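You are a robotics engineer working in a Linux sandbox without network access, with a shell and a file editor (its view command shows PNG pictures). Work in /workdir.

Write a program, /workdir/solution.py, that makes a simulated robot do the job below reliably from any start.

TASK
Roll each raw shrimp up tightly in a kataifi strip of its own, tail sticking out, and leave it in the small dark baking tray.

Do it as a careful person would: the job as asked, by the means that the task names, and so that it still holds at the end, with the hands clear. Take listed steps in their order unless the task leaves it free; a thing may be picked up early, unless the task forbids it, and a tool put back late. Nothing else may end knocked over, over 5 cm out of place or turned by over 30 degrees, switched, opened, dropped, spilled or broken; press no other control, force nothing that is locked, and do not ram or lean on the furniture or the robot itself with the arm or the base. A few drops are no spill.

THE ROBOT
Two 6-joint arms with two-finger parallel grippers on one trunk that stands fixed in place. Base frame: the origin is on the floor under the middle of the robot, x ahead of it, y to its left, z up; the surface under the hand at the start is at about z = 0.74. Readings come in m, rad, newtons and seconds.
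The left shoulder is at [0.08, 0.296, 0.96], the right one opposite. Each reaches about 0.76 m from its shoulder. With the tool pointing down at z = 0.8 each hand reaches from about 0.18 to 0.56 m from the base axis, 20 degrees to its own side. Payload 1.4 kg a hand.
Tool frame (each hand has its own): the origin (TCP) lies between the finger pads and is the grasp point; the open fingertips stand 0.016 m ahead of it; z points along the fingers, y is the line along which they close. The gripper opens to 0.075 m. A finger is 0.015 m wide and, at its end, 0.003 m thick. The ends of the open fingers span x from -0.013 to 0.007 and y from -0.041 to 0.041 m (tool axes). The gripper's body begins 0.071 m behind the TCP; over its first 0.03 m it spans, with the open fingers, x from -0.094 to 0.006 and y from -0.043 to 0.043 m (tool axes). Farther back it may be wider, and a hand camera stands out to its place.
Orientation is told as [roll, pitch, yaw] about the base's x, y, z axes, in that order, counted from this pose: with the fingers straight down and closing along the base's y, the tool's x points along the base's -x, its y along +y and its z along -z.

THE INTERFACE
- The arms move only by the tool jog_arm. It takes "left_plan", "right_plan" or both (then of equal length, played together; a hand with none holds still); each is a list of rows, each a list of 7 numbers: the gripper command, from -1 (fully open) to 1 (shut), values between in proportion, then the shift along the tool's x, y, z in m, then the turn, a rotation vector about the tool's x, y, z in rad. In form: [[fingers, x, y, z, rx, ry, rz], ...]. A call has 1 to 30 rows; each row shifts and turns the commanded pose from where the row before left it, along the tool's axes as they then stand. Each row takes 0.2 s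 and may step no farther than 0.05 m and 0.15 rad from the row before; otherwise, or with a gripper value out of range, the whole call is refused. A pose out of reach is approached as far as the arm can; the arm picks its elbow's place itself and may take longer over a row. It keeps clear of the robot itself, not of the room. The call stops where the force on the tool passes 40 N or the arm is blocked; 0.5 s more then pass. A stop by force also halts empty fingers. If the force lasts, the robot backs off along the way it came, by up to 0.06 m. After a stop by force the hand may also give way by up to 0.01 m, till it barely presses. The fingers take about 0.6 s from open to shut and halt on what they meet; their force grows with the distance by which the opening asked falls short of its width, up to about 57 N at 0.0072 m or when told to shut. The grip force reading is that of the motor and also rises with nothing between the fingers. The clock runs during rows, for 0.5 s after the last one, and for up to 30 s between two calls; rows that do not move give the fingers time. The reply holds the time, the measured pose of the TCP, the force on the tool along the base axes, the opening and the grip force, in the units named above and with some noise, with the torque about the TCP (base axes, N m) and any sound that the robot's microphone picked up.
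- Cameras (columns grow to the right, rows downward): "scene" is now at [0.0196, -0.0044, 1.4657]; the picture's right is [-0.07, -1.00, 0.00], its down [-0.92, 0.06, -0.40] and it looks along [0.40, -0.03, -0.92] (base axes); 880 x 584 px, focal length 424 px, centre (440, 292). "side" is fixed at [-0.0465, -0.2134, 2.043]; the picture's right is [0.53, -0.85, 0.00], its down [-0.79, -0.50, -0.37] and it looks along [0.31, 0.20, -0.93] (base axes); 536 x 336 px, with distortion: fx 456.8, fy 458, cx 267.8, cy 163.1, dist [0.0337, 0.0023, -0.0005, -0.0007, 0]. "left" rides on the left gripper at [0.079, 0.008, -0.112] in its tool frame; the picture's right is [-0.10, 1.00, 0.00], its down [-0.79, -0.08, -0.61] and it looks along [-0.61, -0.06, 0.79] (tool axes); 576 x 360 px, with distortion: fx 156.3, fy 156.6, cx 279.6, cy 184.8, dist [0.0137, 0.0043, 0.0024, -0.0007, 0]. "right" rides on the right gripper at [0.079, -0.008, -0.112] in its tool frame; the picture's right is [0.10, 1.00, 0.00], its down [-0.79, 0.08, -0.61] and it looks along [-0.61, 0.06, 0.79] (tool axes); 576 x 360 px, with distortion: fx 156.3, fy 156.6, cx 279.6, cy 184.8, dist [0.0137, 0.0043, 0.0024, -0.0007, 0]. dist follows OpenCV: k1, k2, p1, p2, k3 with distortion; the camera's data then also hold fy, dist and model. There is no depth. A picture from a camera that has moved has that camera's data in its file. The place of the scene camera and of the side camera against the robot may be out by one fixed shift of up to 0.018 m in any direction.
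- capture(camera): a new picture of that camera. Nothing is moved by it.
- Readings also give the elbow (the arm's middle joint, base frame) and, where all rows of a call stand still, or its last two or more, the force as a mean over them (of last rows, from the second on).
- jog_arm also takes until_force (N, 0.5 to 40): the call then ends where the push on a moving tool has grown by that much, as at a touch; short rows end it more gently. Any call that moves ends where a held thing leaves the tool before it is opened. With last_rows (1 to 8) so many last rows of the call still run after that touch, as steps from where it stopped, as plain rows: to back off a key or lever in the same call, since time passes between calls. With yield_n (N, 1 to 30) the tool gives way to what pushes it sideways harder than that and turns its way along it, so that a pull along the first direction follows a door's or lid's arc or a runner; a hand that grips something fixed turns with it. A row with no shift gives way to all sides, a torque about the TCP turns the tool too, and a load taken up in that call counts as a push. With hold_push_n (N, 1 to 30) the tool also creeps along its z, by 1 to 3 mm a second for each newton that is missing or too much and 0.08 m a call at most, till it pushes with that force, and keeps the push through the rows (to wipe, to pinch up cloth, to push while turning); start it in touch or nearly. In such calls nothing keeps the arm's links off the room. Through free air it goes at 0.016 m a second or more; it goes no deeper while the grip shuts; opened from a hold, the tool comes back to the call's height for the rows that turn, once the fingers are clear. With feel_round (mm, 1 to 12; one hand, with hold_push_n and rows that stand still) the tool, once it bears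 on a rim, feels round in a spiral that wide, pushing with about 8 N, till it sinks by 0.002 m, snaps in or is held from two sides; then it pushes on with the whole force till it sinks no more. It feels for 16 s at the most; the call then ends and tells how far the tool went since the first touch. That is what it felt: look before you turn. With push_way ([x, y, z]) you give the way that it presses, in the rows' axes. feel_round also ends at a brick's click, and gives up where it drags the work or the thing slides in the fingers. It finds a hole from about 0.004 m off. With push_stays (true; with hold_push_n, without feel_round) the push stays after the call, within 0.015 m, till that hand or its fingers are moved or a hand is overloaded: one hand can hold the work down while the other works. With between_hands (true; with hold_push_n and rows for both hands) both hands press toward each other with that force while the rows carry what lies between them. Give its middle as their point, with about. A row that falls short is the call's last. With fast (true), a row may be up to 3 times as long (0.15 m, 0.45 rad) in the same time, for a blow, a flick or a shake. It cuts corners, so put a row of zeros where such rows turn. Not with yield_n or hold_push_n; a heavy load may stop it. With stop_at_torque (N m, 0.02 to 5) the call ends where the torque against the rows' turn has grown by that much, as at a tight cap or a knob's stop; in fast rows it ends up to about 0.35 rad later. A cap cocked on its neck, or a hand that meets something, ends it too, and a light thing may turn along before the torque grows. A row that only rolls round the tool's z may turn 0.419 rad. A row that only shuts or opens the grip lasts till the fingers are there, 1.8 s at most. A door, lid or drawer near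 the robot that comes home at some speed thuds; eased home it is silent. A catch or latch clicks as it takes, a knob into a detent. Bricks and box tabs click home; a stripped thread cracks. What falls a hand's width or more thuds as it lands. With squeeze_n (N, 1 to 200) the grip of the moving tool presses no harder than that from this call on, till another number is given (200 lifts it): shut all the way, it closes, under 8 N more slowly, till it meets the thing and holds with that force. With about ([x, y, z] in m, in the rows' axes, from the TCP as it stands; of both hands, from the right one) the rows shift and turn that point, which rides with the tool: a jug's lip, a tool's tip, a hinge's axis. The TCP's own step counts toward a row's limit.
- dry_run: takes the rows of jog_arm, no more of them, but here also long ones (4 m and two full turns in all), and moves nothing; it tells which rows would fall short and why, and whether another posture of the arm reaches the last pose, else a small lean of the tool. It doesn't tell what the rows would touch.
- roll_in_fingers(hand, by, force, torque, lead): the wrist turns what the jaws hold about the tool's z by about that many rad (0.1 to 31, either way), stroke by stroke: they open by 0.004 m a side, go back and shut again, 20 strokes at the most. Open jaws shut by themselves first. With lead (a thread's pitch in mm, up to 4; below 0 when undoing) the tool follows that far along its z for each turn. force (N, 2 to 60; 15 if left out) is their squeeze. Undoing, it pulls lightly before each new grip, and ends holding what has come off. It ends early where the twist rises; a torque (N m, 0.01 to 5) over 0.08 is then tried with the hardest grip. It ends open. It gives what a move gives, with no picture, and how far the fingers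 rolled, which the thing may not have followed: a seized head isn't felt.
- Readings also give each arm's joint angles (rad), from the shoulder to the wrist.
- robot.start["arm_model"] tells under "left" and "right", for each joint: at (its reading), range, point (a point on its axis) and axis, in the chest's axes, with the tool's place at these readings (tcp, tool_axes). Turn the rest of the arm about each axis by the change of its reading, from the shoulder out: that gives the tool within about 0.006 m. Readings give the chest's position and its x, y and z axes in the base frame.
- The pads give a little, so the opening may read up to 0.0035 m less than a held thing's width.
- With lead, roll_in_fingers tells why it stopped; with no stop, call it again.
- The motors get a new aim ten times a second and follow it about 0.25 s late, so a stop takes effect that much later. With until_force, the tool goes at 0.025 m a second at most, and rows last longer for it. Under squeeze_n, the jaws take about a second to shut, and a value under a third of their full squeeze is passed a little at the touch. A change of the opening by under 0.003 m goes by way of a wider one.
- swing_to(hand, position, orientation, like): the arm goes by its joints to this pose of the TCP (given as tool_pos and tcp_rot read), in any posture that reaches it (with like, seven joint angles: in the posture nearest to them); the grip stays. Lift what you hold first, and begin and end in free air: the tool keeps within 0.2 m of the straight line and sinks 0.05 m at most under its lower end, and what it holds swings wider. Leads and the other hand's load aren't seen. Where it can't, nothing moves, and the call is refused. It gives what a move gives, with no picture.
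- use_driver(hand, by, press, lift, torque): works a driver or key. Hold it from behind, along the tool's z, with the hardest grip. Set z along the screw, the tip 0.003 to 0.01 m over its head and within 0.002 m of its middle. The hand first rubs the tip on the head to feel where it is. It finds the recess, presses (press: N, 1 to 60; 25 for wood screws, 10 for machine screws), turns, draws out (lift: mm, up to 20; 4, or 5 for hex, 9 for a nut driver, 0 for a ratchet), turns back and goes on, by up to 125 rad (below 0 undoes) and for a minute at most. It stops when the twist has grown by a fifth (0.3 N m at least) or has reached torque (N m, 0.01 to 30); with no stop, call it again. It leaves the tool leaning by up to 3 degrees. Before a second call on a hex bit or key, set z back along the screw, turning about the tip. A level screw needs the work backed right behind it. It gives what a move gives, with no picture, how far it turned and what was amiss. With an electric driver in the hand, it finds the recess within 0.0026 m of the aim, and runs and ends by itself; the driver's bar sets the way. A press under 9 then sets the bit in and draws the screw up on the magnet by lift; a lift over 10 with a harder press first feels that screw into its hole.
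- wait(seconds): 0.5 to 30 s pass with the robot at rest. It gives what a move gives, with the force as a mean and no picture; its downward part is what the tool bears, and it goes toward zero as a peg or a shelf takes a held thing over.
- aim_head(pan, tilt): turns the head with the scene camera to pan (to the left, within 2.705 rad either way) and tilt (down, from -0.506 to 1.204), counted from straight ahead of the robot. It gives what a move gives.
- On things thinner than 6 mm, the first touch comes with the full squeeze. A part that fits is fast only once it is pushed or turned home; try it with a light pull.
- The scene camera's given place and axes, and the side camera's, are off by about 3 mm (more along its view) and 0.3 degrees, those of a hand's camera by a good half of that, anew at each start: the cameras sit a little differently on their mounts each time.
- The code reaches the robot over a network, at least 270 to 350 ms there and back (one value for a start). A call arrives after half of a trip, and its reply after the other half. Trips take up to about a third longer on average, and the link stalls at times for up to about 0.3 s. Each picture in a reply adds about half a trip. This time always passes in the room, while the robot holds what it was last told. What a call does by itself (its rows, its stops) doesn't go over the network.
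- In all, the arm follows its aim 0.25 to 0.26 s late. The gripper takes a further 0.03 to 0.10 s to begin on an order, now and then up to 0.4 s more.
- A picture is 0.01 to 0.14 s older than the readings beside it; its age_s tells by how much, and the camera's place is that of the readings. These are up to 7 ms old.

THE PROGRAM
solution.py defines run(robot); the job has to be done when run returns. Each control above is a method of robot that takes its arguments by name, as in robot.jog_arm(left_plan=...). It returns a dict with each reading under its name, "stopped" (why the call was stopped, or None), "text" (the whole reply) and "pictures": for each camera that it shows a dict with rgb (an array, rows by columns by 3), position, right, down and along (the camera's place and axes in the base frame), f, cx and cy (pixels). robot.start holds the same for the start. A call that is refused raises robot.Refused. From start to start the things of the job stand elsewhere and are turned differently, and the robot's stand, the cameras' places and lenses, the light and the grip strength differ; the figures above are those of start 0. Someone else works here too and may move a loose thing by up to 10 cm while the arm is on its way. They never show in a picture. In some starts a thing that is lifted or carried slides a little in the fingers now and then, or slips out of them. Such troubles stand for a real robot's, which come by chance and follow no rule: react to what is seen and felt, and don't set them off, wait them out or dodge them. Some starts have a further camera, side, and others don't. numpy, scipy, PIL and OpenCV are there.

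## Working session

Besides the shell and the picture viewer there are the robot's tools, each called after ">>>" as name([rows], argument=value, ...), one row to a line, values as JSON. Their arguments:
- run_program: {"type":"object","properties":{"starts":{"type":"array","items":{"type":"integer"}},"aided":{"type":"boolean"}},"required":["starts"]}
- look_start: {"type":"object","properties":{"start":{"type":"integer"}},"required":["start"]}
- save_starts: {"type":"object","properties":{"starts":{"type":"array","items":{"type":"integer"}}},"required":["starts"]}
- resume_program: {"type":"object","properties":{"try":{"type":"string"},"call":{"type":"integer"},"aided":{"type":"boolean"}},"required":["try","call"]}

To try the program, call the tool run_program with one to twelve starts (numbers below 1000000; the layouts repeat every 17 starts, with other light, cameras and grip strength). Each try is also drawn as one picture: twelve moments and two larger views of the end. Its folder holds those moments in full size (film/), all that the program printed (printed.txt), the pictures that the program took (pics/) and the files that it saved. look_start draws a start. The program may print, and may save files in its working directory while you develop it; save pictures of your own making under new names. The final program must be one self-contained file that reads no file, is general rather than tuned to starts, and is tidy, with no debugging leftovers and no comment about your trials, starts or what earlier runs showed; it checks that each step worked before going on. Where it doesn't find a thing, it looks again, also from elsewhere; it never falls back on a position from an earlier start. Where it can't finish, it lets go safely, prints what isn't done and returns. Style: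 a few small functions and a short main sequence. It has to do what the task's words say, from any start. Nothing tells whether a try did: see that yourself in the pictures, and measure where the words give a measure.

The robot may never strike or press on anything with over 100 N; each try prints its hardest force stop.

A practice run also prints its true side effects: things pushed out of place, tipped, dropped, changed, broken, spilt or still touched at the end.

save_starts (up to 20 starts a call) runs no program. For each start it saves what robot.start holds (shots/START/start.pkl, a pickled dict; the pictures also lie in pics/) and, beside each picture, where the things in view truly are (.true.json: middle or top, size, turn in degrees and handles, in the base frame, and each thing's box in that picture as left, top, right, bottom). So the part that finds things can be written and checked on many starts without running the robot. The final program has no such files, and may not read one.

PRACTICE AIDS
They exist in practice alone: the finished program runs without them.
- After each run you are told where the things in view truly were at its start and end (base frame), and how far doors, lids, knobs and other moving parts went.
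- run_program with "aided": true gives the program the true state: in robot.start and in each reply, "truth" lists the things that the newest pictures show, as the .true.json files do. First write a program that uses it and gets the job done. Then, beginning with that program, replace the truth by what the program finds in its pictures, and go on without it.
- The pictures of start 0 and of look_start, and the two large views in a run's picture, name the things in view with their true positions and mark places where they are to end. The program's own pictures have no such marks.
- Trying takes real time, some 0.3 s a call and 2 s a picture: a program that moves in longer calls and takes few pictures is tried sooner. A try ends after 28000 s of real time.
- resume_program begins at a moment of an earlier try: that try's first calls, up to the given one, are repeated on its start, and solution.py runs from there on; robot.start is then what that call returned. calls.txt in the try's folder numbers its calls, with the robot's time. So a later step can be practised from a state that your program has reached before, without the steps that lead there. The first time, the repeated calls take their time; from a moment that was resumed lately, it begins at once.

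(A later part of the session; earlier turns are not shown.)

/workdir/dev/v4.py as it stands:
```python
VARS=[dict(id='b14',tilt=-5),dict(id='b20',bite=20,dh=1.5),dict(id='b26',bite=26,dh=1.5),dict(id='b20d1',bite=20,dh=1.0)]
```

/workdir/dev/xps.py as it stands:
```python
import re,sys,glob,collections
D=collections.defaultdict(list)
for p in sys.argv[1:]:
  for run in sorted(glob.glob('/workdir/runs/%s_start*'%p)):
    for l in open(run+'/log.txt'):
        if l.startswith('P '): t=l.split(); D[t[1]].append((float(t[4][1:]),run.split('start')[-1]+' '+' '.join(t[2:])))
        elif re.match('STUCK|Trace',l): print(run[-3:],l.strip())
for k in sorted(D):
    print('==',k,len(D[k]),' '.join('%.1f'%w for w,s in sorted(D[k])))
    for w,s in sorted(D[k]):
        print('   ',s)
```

```bash
cd /workdir; python3 dev/xps.py 056
```

```text
== b14 9 1.3 1.5 1.6 2.1 2.2 2.3 2.3 2.6 2.9
    123 r l0 W1.3 dz0.9 e4,5/14,10 back z31,38 HANGS-19 freed
    136 r l0 W1.5 dz1.8 e12,5/1,3 back z9,3
    119 r l0 W1.6 dz1.0 e4,7/7,8 back z5,8
    118 l l0 W2.1 dz1.9 e8,9/8,11 >2.1 z11,10
    112 r l0 W2.2 dz1.3 e11,5/0,0 >1.8 z9,6
    127 r l0 W2.3 dz0.8 e3,5/8,6 >2.1 z6,8
    133 l l0 W2.3 dz1.3 e6,0/0,1 >2.3 z7,1
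    128 r l0 W2.6 dz1.2 e8,4/5,2 >2.6 z5,1
    116 r l0 W2.9 dz2.0 e4,0/-1,0 >2.7 z6,1
== b14r 3 1.9 2.0 4.0
    136 r l0 W1.9 dz2.2 e12,1/10,0 >1.9 z11,3
    119 r l0 W2.0 dz1.2 e10,4/7,7 >2.0 z8,11
    123 r l0 W4.0 dz0.7 e0,0/-4,-2 >3.7 z11,1
== b20 10 2.1 2.3 2.5 3.0 3.0 3.0 3.1 3.7 4.3 5.5
    118 r l0 W2.1 dz1.0 e6,5/10,0 >1.8 z3,1
    127 r l20 W2.3 dz1.3 e9,0/7,1 >2.3 z7,1
    123 l l0 W2.5 dz1.5 e14,13/13,2 >2.4 z10,1
    128 r l0 W3.0 dz1.5 e13,1/3,7 >2.6 z4,4
    129 r l0 W3.0 dz2.2 e10,9/10,0 >2.7 z9,1
    136 r l0 W3.0 dz0.9 e10,1/12,12 >3.0 z3,8
    116 r l0 W3.1 dz0.7 e10,1/11,1 >3.0 z4,1
    112 r l0 W3.7 dz0.9 e17,0/8,4 >3.7 z1,5
    133 r l0 W4.3 dz2.0 e10,4/12,2 >4.3 z4,1
    119 l l0 W5.5 dz1.5 e12,1/12,6 >5.5 z1,8
== b20d1 11 1.8 2.5 2.7 2.9 2.9 3.0 3.0 3.0 3.0 3.0 3.1
    129 l l0 W1.8 dz2.4 e4,7/9,18 >1.8 z48,70 HANGS+20 STILL
    115 l l15 W2.5 dz-4.6 e-5,24/-4,16 >2.5 z51,62 HANGS+0 STILL
    136 l l0 W2.7 dz1.5 e13,14/15,3 >2.7 z8,1
    123 r l0 W2.9 dz1.8 e10,2/13,2 >2.9 z4,1
    133 l l0 W2.9 dz0.8 e11,5/16,0 >2.9 z6,1
    116 l l0 W3.0 dz1.5 e13,5/15,7 >2.9 z11,1
    118 r l0 W3.0 dz1.1 e12,2/13,12 >3.0 z4,8
    119 r l0 W3.0 dz2.1 e9,0/12,2 >2.9 z3,1
    127 r l0 W3.0 dz1.8 e11,5/15,1 >3.0 z6,1
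    128 l l0 W3.0 dz1.9 e4,10/10,7 >3.0 z6,7
    112 l l0 W3.1 dz1.7 e5,10/13,2 >2.9 z7,1
== b26 11 1.9 3.0 3.0 3.0 3.0 3.1 3.1 3.2 3.2 3.3 4.3
    122 r l0 W1.9 dz2.8 e16,20/19,18 >1.9 z72,44 HANGS+14 STILL
    118 r l0 W3.0 dz1.5 e15,5/13,2 >3.0 z5,1
    127 r l0 W3.0 dz1.8 e18,5/11,0 >3.0 z7,1
    129 r l0 W3.0 dz0.4 e19,2/20,6 >3.0 z1,1
    136 l l0 W3.0 dz1.8 e18,5/19,4 >3.0 z5,1
    112 l l0 W3.1 dz3.5 e17,5/14,13 >2.9 z4,5
    119 l l0 W3.1 dz1.4 e20,6/22,2 >3.0 z8,1
    116 l l0 W3.2 dz1.5 e17,5/13,2 >3.2 z6,1
    133 r l0 W3.2 dz0.7 e20,3/18,5 >3.2 z1,1
    128 l l15 W3.3 dz1.7 e7,7/17,6 >3.3 z6,6
    123 l l0 W4.3 dz1.1 e24,1/22,0 >4.3 z5,1
```

```bash
cd /workdir; awk '$1>88 && $1<112' runs/056_start115/calls.log | cut -c1-125; grep -h "^cal" runs/056_start115/log.txt; cat runs/056_start115/log.txt | tail -3 | cut -c1-150
```

```text
88.1 l n3 [454.2  44.7 772.9] [-92.   3.  15.] q [ 30.  63.  53.  66.  76. -62.] F [ 2. -1.  1.] w28.2 
89.6 l n3 [455.3  43.8 771.8] [-92.   2.  15.] q [ 30.  63.  53.  65.  76. -62.] F [-2.  1.  2.] w28.2 
91.0 l n3 [455.7  43.9 769.2] [-92.   2.  15.] q [ 30.  63.  53.  65.  76. -62.] F [-5.  3.  1.] w28.2 
92.5 l n3 [456.1  43.7 767.9] [-92.   2.  15.] q [ 30.  63.  53.  65.  76. -62.] F [-4.  2.  2.] w28.2 
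94.0 l n3 [456.2  42.8 766.7] [-92.   2.  15.] q [ 30.  63.  53.  65.  76. -62.] F [-1.  0.  1.] w28.2 
95.4 l n3 [456.6  43.5 765.9] [-92.   2.  15.] q [ 30.  63.  53.  65.  76. -62.] F [ 0. -1.  6.] w28.2 
96.8 l n3 [456.5  43.1 765.5] [-92.   2.  15.] q [ 30.  63.  53.  65.  76. -62.] F [-4.  2.  7.] w27.9 
98.3 l n3 [455.9  43.1 765.3] [-92.   2.  15.] q [ 30.  63.  53.  65.  76. -62.] F [ 0. -1. 10.] w27.9 
101.5 l n12 [438.5  46.  760.7] [-92.  13.  14.] q [ 29.  77.  28.  86.  72. -63.] F [ 2. -1. -1.] w2.5 
103.5 l n5 [442.5  41.3 791.3] [-92.  -1.  16.] q [ 31.  54.  66.  58.  77. -61.] F [-4.  3.  0.] w2.5 
104.9 l n2 [441.7  43.4 788.3] [-92.  -1.  15.] q [ 31.  54.  65.  59.  78. -61.] F [-6.  3.  0.] w11.5 
106.8 l n4 [441.   44.4 817.1] [-92.   0.  15.] q [ 31.  53.  61.  65.  78. -61.] F [-1.  0. -2.] w39.7 
109.0 l n7 [445.7  43.7 784.9] [-92. -20.  15.] q [ 35.  41.  94.  26.  88. -60.] F [ 3. -3. -2.] w20.1 
110.6 l n3 [446.9  42.8 777.4] [-92. -20.  15.] q [ 35.  42.  95.  24.  88. -60.] F [ 0. -0.  2.] w20.1 
cal left 599 [-0.7 -0.1  0.3 -6.3 -0.3  0.4] [-12.4  -0.9  -1. ] high 2.5 [0.21 0.28 4.52]
cal right 572 [-0.3  0.4  0.8  2.6 -0.6  2.4] [-8.7 -1.4  1.1] high 3.2 [0.21 0.28 4.32]
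cal left 599 [-0.7 -0.1  0.3 -6.3 -0.3  0.4] [-12.4  -0.9  -1. ] high 2.5 [0.21 0.28 4.52]
cal right 572 [-0.3  0.4  0.8  2.6 -0.6  2.4] [-8.7 -1.4  1.1] high 3.2 [0.21 0.28 4.32]
P b20d1 l l15 W2.5 dz-4.6 e-5,24/-4,16 >2.5 z51,62 HANGS+0 STILL 
```

```bash
cd /workdir/dev; ls; cat b.sh; wc -l p0_head.py p1_arm.py p2_see.py p3_roll.py dbg.py xp.py v4.py; cat p0_head.py p1_arm.py
```

```text
an1.py
an2.py
an3.py
an4.py
an5.py
b.sh
brief.py
cal1.py
cal2.py
cal3.py
cal4.py
cal5.py
cam.py
common.py
dbg.py
drift.py
drift2.py
ds.py
e1.py
e2.py
e3.py
ed.py
empty.py
fake.py
fin.py
fit.py
flip.py
flip2.py
folds.py
ft.py
ft2.py
helix.py
inc.py
lay.py
lg.sh
lib0.py
mont.py
moved.py
old
old10
old2
old3
old4
old5
old6
old7
old8
old9
over.py
p0_head.py
p1_arm.py
p2_see.py
p3_roll.py
pin.py
probe.py
reach.py
reach2.py
reach3.py
reach4.py
reach5.py
reach6.py
see.sh
show.py
shr.py
snaps.py
stub.py
t1.py
t_hand.py
t_loose.py
t_pose.py
t_sc2.py
t_scene.py
t_shr.py
t_shr2.py
t_shr3.py
t_wall.py
t_wall2.py
t_wall3.py
tab.py
tilt.py
top.py
v1.py
v2.py
v3.py
v4.py
variant.txt
wall2.py
wallerr.py
wallpic.py
x1.py
x2.py
xf.py
xp.py
xps.py
cd /workdir/dev; cat p0_head.py p1_arm.py $(ls p2_*.py 2>/dev/null) p3_roll.py dbg.py $(echo $1 | tr , ' ') > ../solution.py; shift; [ -n "$1" ] && python3 fake.py "$@"
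  208 p0_head.py
  244 p1_arm.py
  167 p2_see.py
  624 p3_roll.py
  101 dbg.py
   62 xp.py
    1 v4.py
 1407 total
"""Roll each shrimp up in its own kataifi strip and leave the rolls in the baking tray."""
from functools import partial
from itertools import product

import cv2
import numpy as np
from scipy import ndimage
from scipy.spatial.transform import Rotation

rad = np.radians
UP = np.array([0.0, 0.0, 1.0])
DOWN_POSE = np.diag([-1.0, 1.0, -1.0])
TIP = np.array([-0.003, 0.0, 0.016])       # middle of the fingertips in the tool frame
HAND_CORNERS = np.array([[0.082, 0, -0.112], [-0.094, 0, -0.08], [0, 0.04, -0.08], [0, -0.04, -0.08]])   # camera and body
PLATE_EDGE = np.array([0.19, 0.872])       # they keep ahead of this x or above this z
NEAREST_LANE = 0.308                       # least x at which a hand can work in the tray
OPEN = 0.075
WRIST_LAG = np.array([0, 0, 0, 0.45, 0.45, 0.45])          # in rows, behind the big joints
STICTION = rad([0.08, 0.2, 0.15, 0.5, 0.5, 0.5])
JOINT_MARGIN, LEAST_ELBOW, EASY_ELBOW = rad(3), rad(28), rad(48)
ERROR_SPREAD = np.repeat([0.01, 0.06, 0.012, 0.001, 0.003], 3)   # big joints, wrist, base, camera place, camera turn

COUNTER_Z, BOARD_Z = 0.740, 0.762
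BOARD_SIZE = np.array([0.26, 0.30])
STRIP_LENGTH, STRIP_WIDTH, STRIP_THICK = 0.23, 0.038, 0.002
SHRIMP_LENGTH, SHRIMP_RADIUS = 0.095, 0.0105
GRIP_TO_HEAD, GRIP_TO_TAIL = 0.0265, 0.0685                # from the thickest part, which the strip goes round
SHRIMP_TINT = np.array([-0.07, -0.105])    # log red/green and log green/blue, against the counter's
SHADED_TINT = np.array([-0.055, -0.08])    # of a shrimp in the shade of a hand
STRIP_TINT = np.array([0.02, 0.235, 0.45])  # the same, and log brightness
TRAY_SIZE, TRAY_INSIDE = np.array([0.21, 0.17]), np.array([0.204, 0.164])
TRAY_FLOOR_Z, TRAY_RIM_Z, RIM_WIDTH = 0.744, 0.754, 0.005
FLAP = 0.070                               # length of strip before the shrimp
FOLD_RADIUS = 0.0135                       # of a shrimp in its first layer
ROLL_RADIUS, LEAST_RADIUS = 0.0165, 0.014  # of a finished roll
HEAD_TURNS = ((0.0, 1.05), (0.2, 1.0), (-0.2, 1.1), (0.0, 0.9))
OTHER_VIEWS = ((0, 0, 0.02), (0.02, 0.015, 0.03), (-0.015, -0.02, 0.03), (-0.03, 0, 0))   # shifts of a hand that looks again
GRIP_HEIGHT = 0.006                        # of the fingertips over what a gripped shrimp lies on
CARRY_DEPTH = 0.008                        # of the fingertips past the middle of a carried roll
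TAILWARD = 0.005                           # it is held this far off its sleeve's middle, nearer to its balance
LEANS, ANY_LEANS, LOOK_TILT = rad([10, 15, 20, 25, 30, 5, 0]), rad(np.arange(-20, 36, 5)), rad(25)
PINCH_TILT, FOLD_TILT = rad(-5), rad(40)   # of a hand that takes the strip's end off the board, and over the shrimp
FIRST_TILT, LAST_TILT = rad(-18), rad(42)  # between which the hand turns a roll that it holds
SCOOP_TILT = rad(-30)                      # of a hand that takes an end which overhangs the board
CARRY_TILTS = ((-15, -10, -5, 0), (-15, 0, 20, -30), (0, -20, 20, -35))   # degrees, best first: to take, lift and carry a roll
PASSING_TILTS, SETTING_TILTS = (-10, 5, 20), (42, 35, 28)                 # and to set it on the board, or at the tray's wall
EASY_END = 0.43                            # x at which a strip's far end is easily worked on
WALL_GAP = 0.003                           # left between a roll and the tray's wall
PINCH = 0.0012                             # opening that holds the strip without cutting into it
WIPE_OPENINGS = (0.02, 0.03, 0.03, 0.03, 0.03)
GENTLE = 4                                 # squeeze on food, N


class Stuck(Exception):
    """A step that cannot be done."""


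# ---------------------------------------------------------------- geometry

def turn(vector):
    return Rotation.from_rotvec(vector).as_matrix()


def turn_of(matrix):
    return Rotation.from_matrix(matrix).as_rotvec()


def unit(vector):
    return vector / np.linalg.norm(vector, axis=-1, keepdims=True)


def heading(angle):
    return np.array([np.cos(angle), np.sin(angle), 0.0])


def wrapped(angle, period=2 * np.pi):
    return (angle + period / 2) % period - period / 2


def squared_up(matrix):
    u, _, vt = np.linalg.svd(matrix)
    return u @ vt


def pose(point, yaw, tilt=0.0, lean=0.0):
    """Fingertip place and attitude: tilt leans the hand along its closing line, lean toward its camera."""
    return np.array([*point, yaw, tilt, lean], float)


def raised(place, by):
    return place + np.r_[UP * by, 0, 0, 0]


def leaning(places, lean):
    return [np.r_[place[:5], lean] for place in places]


def attitude(place):
    return Rotation.from_euler("ZXY", [place[3], -place[4], -place[5]]).as_matrix() @ DOWN_POSE


class Frame:
    """A level frame: a point, and a heading along which its first axis runs."""

    def __init__(self, point, yaw):
        self.point, self.yaw = np.array(point, float), float(yaw)
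        self.axes = turn(UP * yaw)

    def at(self, along=0.0, across=0.0, up=0.0):
        return self.point + self.axes @ [along, across, up]

    def local(self, points):
        return (points - self.point) @ self.axes


class View:
    """A picture with the place and the lens of its camera."""

    def __init__(self, picture):
        self.rgb = np.asarray(picture["rgb"], np.float32)
        self.position = np.array(picture["position"], float)
        self.axes = squared_up(np.array([picture["right"], picture["down"], picture["along"]], float).T)
        self.lens = np.array([[picture["f"], 0, picture["cx"]], [0, picture.get("fy", picture["f"]), picture["cy"]],
                              [0, 0, 1]], float)
        self.distortion = np.array(picture.get("dist", np.zeros(5)), float)
        self.white = np.zeros(3)

    def pixels(self, points):
        x, y, z = np.moveaxis((points - self.position) @ self.axes, -1, 0)
        x, y = (np.clip(v / np.maximum(z, 1e-4), -3, 3) for v in (x, y))
        k1, k2, p1, p2, k3 = self.distortion
        r2 = x * x + y * y
        gain = 1 + r2 * (k1 + r2 * (k2 + r2 * k3))
        x, y = x * gain + 2 * p1 * x * y + p2 * (r2 + 2 * x * x), y * gain + p1 * (r2 + 2 * y * y) + 2 * p2 * x * y
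        return np.stack([x, y], -1) * self.lens.diagonal()[:2] + self.lens[:2, 2]

    def rays(self, pixels):
        """Directions through these pixels, in the camera's own axes."""
        flat = cv2.undistortPoints(np.float64(pixels).reshape(-1, 1, 2), self.lens, self.distortion)[:, 0]
        return np.c_[flat, np.ones(len(flat))]

    def colours(self, points):
        """Colours seen at a grid of points; black outside the picture."""
        return cv2.remap(self.rgb, self.pixels(points).astype(np.float32), None, cv2.INTER_LINEAR)

    def tints(self, points):
        return tint_of(self.colours(points)) - self.white


def tint_of(rgb):
    """Red against green, green against blue, and brightness, as logarithms."""
    return np.log(rgb + 4) @ np.float32([[1, 0, 0], [-1, 1, 1], [0, -1, 0]])


def grid(frame, along, across, cell):
    """Points of a level grid in this frame, between the given bounds."""
    a, b = np.meshgrid(np.arange(*along, cell), np.arange(*across, cell), indexing="ij")
    return frame.point + a[..., None] * frame.axes[:, 0] + b[..., None] * frame.axes[:, 1]


def board_corners(board, margin=0.0):
    return np.array([board.at(*(BOARD_SIZE / 2 + margin) * signs) for signs in ((-1, -1), (1, -1), (1, 1), (-1, 1))])


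def board_edges(view, board, reach):
    """Where the wood ends within so many pixels of the board's sides: their numbers, and rays in the camera's axes."""
    wood = view.colours(grid(board, (-0.1, 0.1), (-0.12, 0.12), 0.005)).reshape(-1, 3)
    ratio = np.exp(0.45 * np.percentile(tint_of(wood[wood[:, 0] >= min(40, wood[:, 0].max())])[:, 0], 60))
    picture = cv2.GaussianBlur(view.rgb, (0, 0), 0.7)
    picture = picture[..., 0] - ratio * picture[..., 1]
    corners, steps, sides, pixels = board_corners(board), np.arange(-reach - 5, reach + 5.1, 0.5), [], [np.zeros((0, 2))]
    for side, (start, end) in enumerate(zip(corners, np.roll(corners, -1, 0))):
        if np.cross(end - start, view.position - start)[2] < -0.001:
            continue                       # seen from outside, the board's flank blurs its edge
        line = view.pixels(start + np.linspace(0.04, 0.96, 60)[:, None] * (end - start))
        outward = unit(np.gradient(line, axis=0) + 1e-9) @ [[0, 1], [-1, 0]]
        spots = line[:, None] + steps[:, None] * outward[:, None]
        red = ndimage.map_coordinates(picture, spots[..., ::-1].transpose(2, 0, 1), order=1, cval=np.nan)
        spans = np.lib.stride_tricks.sliding_window_view(red, 21, axis=1)
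        inner, outer = spans[..., 2:8].mean(2), spans[..., 13:].mean(2)
        beyond = np.fmax.accumulate(outer[:, ::-1], axis=1)[:, ::-1]
        drop = np.nan_to_num(inner - np.clip(outer + beyond, 0, None) + (spans[..., 9] - spans[..., 11]) / 2)
        for row, best in enumerate(drop.argmax(1)):
            high, low = inner[row, best], outer[row, best]
            if drop[row, best] > 8 and high > 8 and low < 0.25 * high and beyond[row, best] < 0.5 * high:
                past = np.clip((spans[row, best, 5:16] - low) / (high - low), 0, 1).sum() - 5.5
                sides.append(side)
                pixels.append(spots[row, best + 10][None] + 0.5 * past * outward[row])
    return np.array(sides, int), unit(view.rays(np.vstack(pixels))) if sides else np.zeros((0, 3))


def edge_misses(position, axes, sides, rays, board):
    """The angles by which these rays of a camera pass their sides of the board."""
    corners = board_corners(board) - position
    return np.sum(rays @ axes.T * unit(np.cross(np.roll(corners, -1, 0), corners))[sides], axis=1)


def robust_fit(misses, values, spread, scales):
    """The values that make most misses small; spread tells how far from zero each is expected."""
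    for scale in scales:
        now = misses(values)
        slopes = np.array([misses(values + 1e-6 * e) - now for e in np.eye(len(values))]).T / 1e-6
        weights = 1 / (1 + (now / scale) ** 2) ** 2 / 0.025 ** 2
        values = values - np.linalg.solve(slopes.T @ (slopes * weights[:, None]) + np.diag(spread ** -2.0),
                                          slopes.T @ (weights * now) + values / spread ** 2)
    return values


# ---------------------------------------------------------------- the arms

class Arm:
    """One arm, steered by where its fingertips truly are."""

    def __init__(self, robot, name):
        self.robot, self.name = robot, name
        self.side = 1 if name == "left" else -1
        model, chest = robot.start["arm_model"][name], np.array(robot.start["chest position"])
        self.used = np.linalg.norm(model["axis"], axis=1) > 0.5
        self.zero, ranges, self.axes = (np.array(model[k])[self.used] for k in ("at", "range", "axis"))
        self.limits = np.array([ranges[:, 0] + JOINT_MARGIN, ranges[:, 1] - JOINT_MARGIN])
        self.limits[0, 2] = LEAST_ELBOW
        self.pivots = np.array(model["point"])[self.used] + chest
        self.tool = np.array(model["tcp"]) + chest, squared_up(np.array(model["tool_axes"]).T)
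        self.lever = self.forward(np.array([0, 0.4, 1.5, 1.24, 1.57, 0]))[2][:3, 3:]
        self.error = np.zeros(15)          # true minus read, in the order of ERROR_SPREAD
        self.sightings = []                # joint angles, with the board's outline as seen from there
        self.sag = np.zeros(6)             # commanded minus reached joint angles
        self.opening = OPEN
        self.white = np.zeros(3)
        self.read(robot.start)
        self.restart()
        view, (point, axes) = View(robot.start["pictures"][name]), self.aim
        self.mount = axes.T @ (view.position - point), axes.T @ view.axes

    def read(self, reply):
        self.reply, self.width = reply, reply[self.name + "_width"]
        axes = Rotation.from_euler("xyz", reply[self.name + "_tcp_rot"]).as_matrix() @ DOWN_POSE
        self.joints = self.inverse(reply[self.name + "_tool_pos"], axes, np.array(reply[self.name + "_joint angles"])[self.used])[0]

    def restart(self):
        """Go on from the measured pose, which a stop makes the commanded one."""
        self.aim = self.forward(self.joints)[:2]
        self.goal, self.going = self.joints, np.zeros(6)
        self.place = self.true_place(self.joints)

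    def forward(self, joints):
        """TCP, tool axes and Jacobian at these joint angles."""
        axes, shift, hinges, pivots = np.eye(3), np.zeros(3), [], []
        for axis, pivot, step in zip(self.axes, self.pivots, turn(unit(self.axes) * (joints - self.zero)[:, None])):
            hinges.append(axes @ axis)
            pivots.append(axes @ pivot + shift)
            axes = axes @ step
            shift = pivots[-1] - axes @ pivot
        point = axes @ self.tool[0] + shift
        return point, axes @ self.tool[1], np.c_[np.cross(hinges, point - pivots), hinges].T

    def inverse(self, point, axes, joints, low=-np.inf, high=np.inf):
        """Joint angles within these bounds for a TCP pose, and by how much they miss it. The attitude gives way first."""
        weight = np.repeat([1.0, 0.05], 3)
        for _ in range(30):
            here, turned, jacobian = self.forward(joints)
            miss = weight * np.r_[point - here, turn_of(axes @ turned.T)]
            jacobian = jacobian * weight[:, None]
            jacobian = jacobian * np.where(miss @ jacobian > 0, joints < high, joints > low)
            step = np.linalg.solve(jacobian.T @ jacobian + 1e-6 * np.eye(6), miss @ jacobian)
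            if (longest := np.abs(step).max()) < 1e-4:
                break
            joints = np.clip(joints + step * min(1.0, 0.3 / longest), low, high)
        return joints, np.linalg.norm(miss)

    def solve(self, place, seed=None):
        """Joint readings that bring the fingertips to this pose, and by how much they miss it."""
        if seed is None:
            swing = -self.side * np.arctan2(*(place[:3] - self.pivots[0])[1::-1])
            seed = np.array([swing, 0.6, 1.5, 0.9, 1.5, wrapped(self.side * place[3] + swing)])
        axes, offset = attitude(place), self.error[:6]
        joints, miss = self.inverse(place[:3] - axes @ TIP - self.base_shift(self.error), axes,
                                    np.clip(seed, *self.limits) + offset, *(self.limits + offset))
        return joints - offset, miss

    def ease(self, *places):
        """The least bend of the elbow in these poses, as far as more helps; 0 if one is out of reach or too near the trunk."""
        bend = EASY_ELBOW
        for place in places:
            joints, miss = self.solve(place)
            point, axes, _ = self.forward(joints)
            if miss > 5e-4 or np.any(np.all((point + HAND_CORNERS @ axes.T)[:, ::2] < PLATE_EDGE, axis=1)):
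                return 0.0
            bend = min(bend, joints[2])
        return bend

    def reaches(self, *places):
        return self.ease(*places) > 0

    def least_lean(self, *places, leans=LEANS):
        """The first lean with which all these poses are reached with ease, or else best; None if there is none."""
        lean = max(leans, key=lambda lean: self.ease(*leaning(places, lean)))
        return lean if self.reaches(*leaning(places, lean)) else None

    def base_shift(self, error):
        """Wrist errors turn the hand but hardly shift the fingertips while they point down; this makes up for it."""
        return error[6:9] - self.lever @ error[3:6]

    def true_tool(self, joints, error):
        point, axes, _ = self.forward(joints + error[:6])
        return point + self.base_shift(error), axes

    def true_camera(self, joints, error):
        point, axes = self.true_tool(joints, error)
        return point + axes @ (self.mount[0] + error[9:12]), axes @ turn(error[12:]) @ self.mount[1]

    def true_place(self, joints):
        point, axes = self.true_tool(joints, self.error)
        yaw, tilt, lean = Rotation.from_matrix(axes @ DOWN_POSE).as_euler("ZXY")
        expected = self.side * (joints[5] - joints[0])
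        return pose(point + axes @ TIP, expected + wrapped(yaw - expected), -tilt, -lean)

    def rows(self, goals, widths):
        """Rows that lead each joint by its lag and friction, so that the fingertips keep to the path."""
        goals = np.vstack([goals[:1], goals, goals[-1:], goals[-1:]])
        speeds = (goals[2:] - goals[:-2]) / 2
        goals = (goals[2:] + 4 * goals[1:-1] + goals[:-2]) / 6
        rows = []
        for goal, speed, width in zip(goals, speeds, widths + widths[-1:]):
            self.going = np.clip(self.going + speed / STICTION, -1, 1)
            point, axes, _ = self.forward(goal + WRIST_LAG * speed + STICTION * self.going + self.sag)
            shift, swing = self.aim[1].T @ (point - self.aim[0]), turn_of(self.aim[1].T @ axes)
            parts = int(max(np.linalg.norm(shift) / 0.049, np.linalg.norm(swing) / 0.148)) + 1
            for part in range(parts):
                piece = turn(swing * part / parts).T @ shift / parts
                rows.append([float(1 - 2 * width / OPEN), *map(float, piece), *map(float, swing / parts)])
            self.aim = point, axes
        return rows

    def play(self, rows, **options):
        self.read(self.robot.jog_arm(**{self.name + "_plan": rows}, **options))
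        if self.reply["stopped"] or "short" in self.reply["text"]:
            note("STOP", self.name, (self.reply["stopped"] or "")[:90], [l[60:190] for l in self.reply["text"].split("\n") if "short" in l]) #DBG
            self.restart()
            return False
        return True

    def follow(self, goals, widths, free, thin=False):
        """Play these joint goals and openings, one for each row. True if nothing stopped the arm.

        A thin thing shifts in the fingers without being lost, so a stop for that reason does not end the move."""
        self.opening, place, first = widths[-1], self.place, 0
        while first < len(goals) - 1:
            count, before = 28, (self.aim, self.going)
            while len(rows := self.rows(goals[first:first + count + 1], widths[first:first + count + 1])) > 30:
                count, (self.aim, self.going) = count - 1, before
            if not self.play(rows):
                if not (thin and "left the tool" in (self.reply["stopped"] or "")):
                    return False
                count = 1 + np.abs(goals[first:first + count] - self.joints).sum(1).argmin()
            first += count
        self.goal, self.place = goals[-1], place
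        if free:
            self.sag = np.clip(self.sag + 0.25 * np.clip(self.goal - self.joints, -0.02, 0.02), -0.05, 0.05)
        return True

    def move(self, *places, opening=None, step=0.02, swing=0.07, free=False, thin=False):
        """Move along straight legs through these poses; an opening of 0 keeps the grip shut."""
        goals, widths, start = [self.goal], [self.opening], self.place
        openings, steps = (np.broadcast_to(v, len(places)) for v in (self.opening if opening is None else opening, step))
        for place, width, step in zip(places, openings, steps):
            leg, before = place - start, widths[-1]
            leg[3] = wrapped(leg[3])
            count = int(np.ceil(max(np.linalg.norm(leg[:3]) / step, np.linalg.norm(leg[3:]) / swing, 1e-9)))
            for share in np.arange(1, count + 1) / count:
                goal, miss = self.solve(start + share * leg, goals[-1])
                if miss > 0.03:
                    raise Stuck("the " + self.name + " hand's way leads out of its reach")
                goals.append(goal)
                widths.append(before + share * (width - before) if before else width)
            start = place
        self.place = start
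        return self.follow(np.array(goals), widths, free, thin)

    def travel(self, place, opening=None, step=0.04, thin=False):
        """Go to a pose through free air, by the joints."""
        goal = self.solve(place)[0]
        count = int(max(np.abs(goal - self.goal).max() / 0.11, np.linalg.norm((place - self.place)[:3]) / step)) + 2
        self.place = place
        return self.follow(np.linspace(self.goal, goal, count + 1),
                           [self.opening if opening is None else opening] * (count + 1), True, thin)

    def feel(self, place):
        """Lower the fingers in small steps onto the surface expected at this pose. Returns the surface's height."""
        place = raised(place, self.corner(place) + 0.009)
        self.move(place, free=True)
        idle = self.reply[self.name + "_wrist_force"][2]
        for depth in np.arange(0.002, 0.03, 0.002):
            if not self.move(raised(place, -depth)) or self.reply[self.name + "_wrist_force"][2] > idle + 7:
                break
        return self.true_place(self.joints)[2] - self.corner(place)

    def corner(self, place):
        """How far the lowest corner of a finger lies under the middle of the fingertips."""
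        return self.opening / 2 * abs(np.sin(place[4])) + 0.0075 * abs(np.sin(place[5]))

    def grip(self, opening, force=200):
        """Set the opening; 0 shuts with this force. Returns the width reached."""
        self.opening = opening
        self.play([[1 - 2 * opening / OPEN] + [0.0] * 6] * 2, squeeze_n=force)
        return self.width

    def holds(self):
        return self.opening == 0 and self.width > 0.015

    def look(self):
        """A new view from the hand's camera, put at the place where that camera truly is."""
        before = 0
        for _ in range(4):                 # a picture is older than its readings, so it counts once the next one is alike
            view = View(self.robot.capture(camera=self.name)["pictures"][self.name])
            shades = np.log(cv2.resize(view.rgb[..., 1], None, fx=1 / 6, fy=1 / 6, interpolation=cv2.INTER_AREA) + 20)
            if np.std(shades - before) < 0.04:
                break
            before = shades
        axes = view.axes @ self.mount[1].T
        self.joints = self.inverse(view.position - axes @ self.mount[0], axes, self.joints)[0]
        view.position, view.axes = self.true_camera(self.joints, self.error)
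        view.white = self.white
        return view

    def seek(self, find, *hints):
        """What find makes of the hand's view, or None. The hand rises and shifts for further looks if need be."""
        home, found = self.place, find(self.look(), *hints)
        for shift in OTHER_VIEWS:
            if not found and self.reaches(place := home + np.r_[shift, 0, 0, 0]):
                self.move(place, free=True)
                found = find(self.look(), *hints)
        return found

    def learn_from(self, view, board):
        """Refit the arm's errors to all its views of the board. Returns how many edge points of this view fit."""
        self.sightings.append((self.joints, view))
        for reach in (35, 15, 8, 4) if len(self.sightings) < 4 else (10, 4):
            edges = []
            for joints, seen in self.sightings:
                seen.position, seen.axes = self.true_camera(joints, self.error)
                edges.append((joints, board_edges(seen, board, reach)))

            def misses(error):
                return np.concatenate([edge_misses(*self.true_camera(j, error), *found, board) for j, found in edges])

            self.error = robust_fit(misses, self.error, ERROR_SPREAD, np.geomspace(reach / 150, reach / 600, 4))
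        self.place = self.true_place(self.goal)
        view.position, view.axes = self.true_camera(self.joints, self.error)
        return np.sum(np.abs(edge_misses(view.position, view.axes, *edges[-1][1], board)) < 0.012)
```

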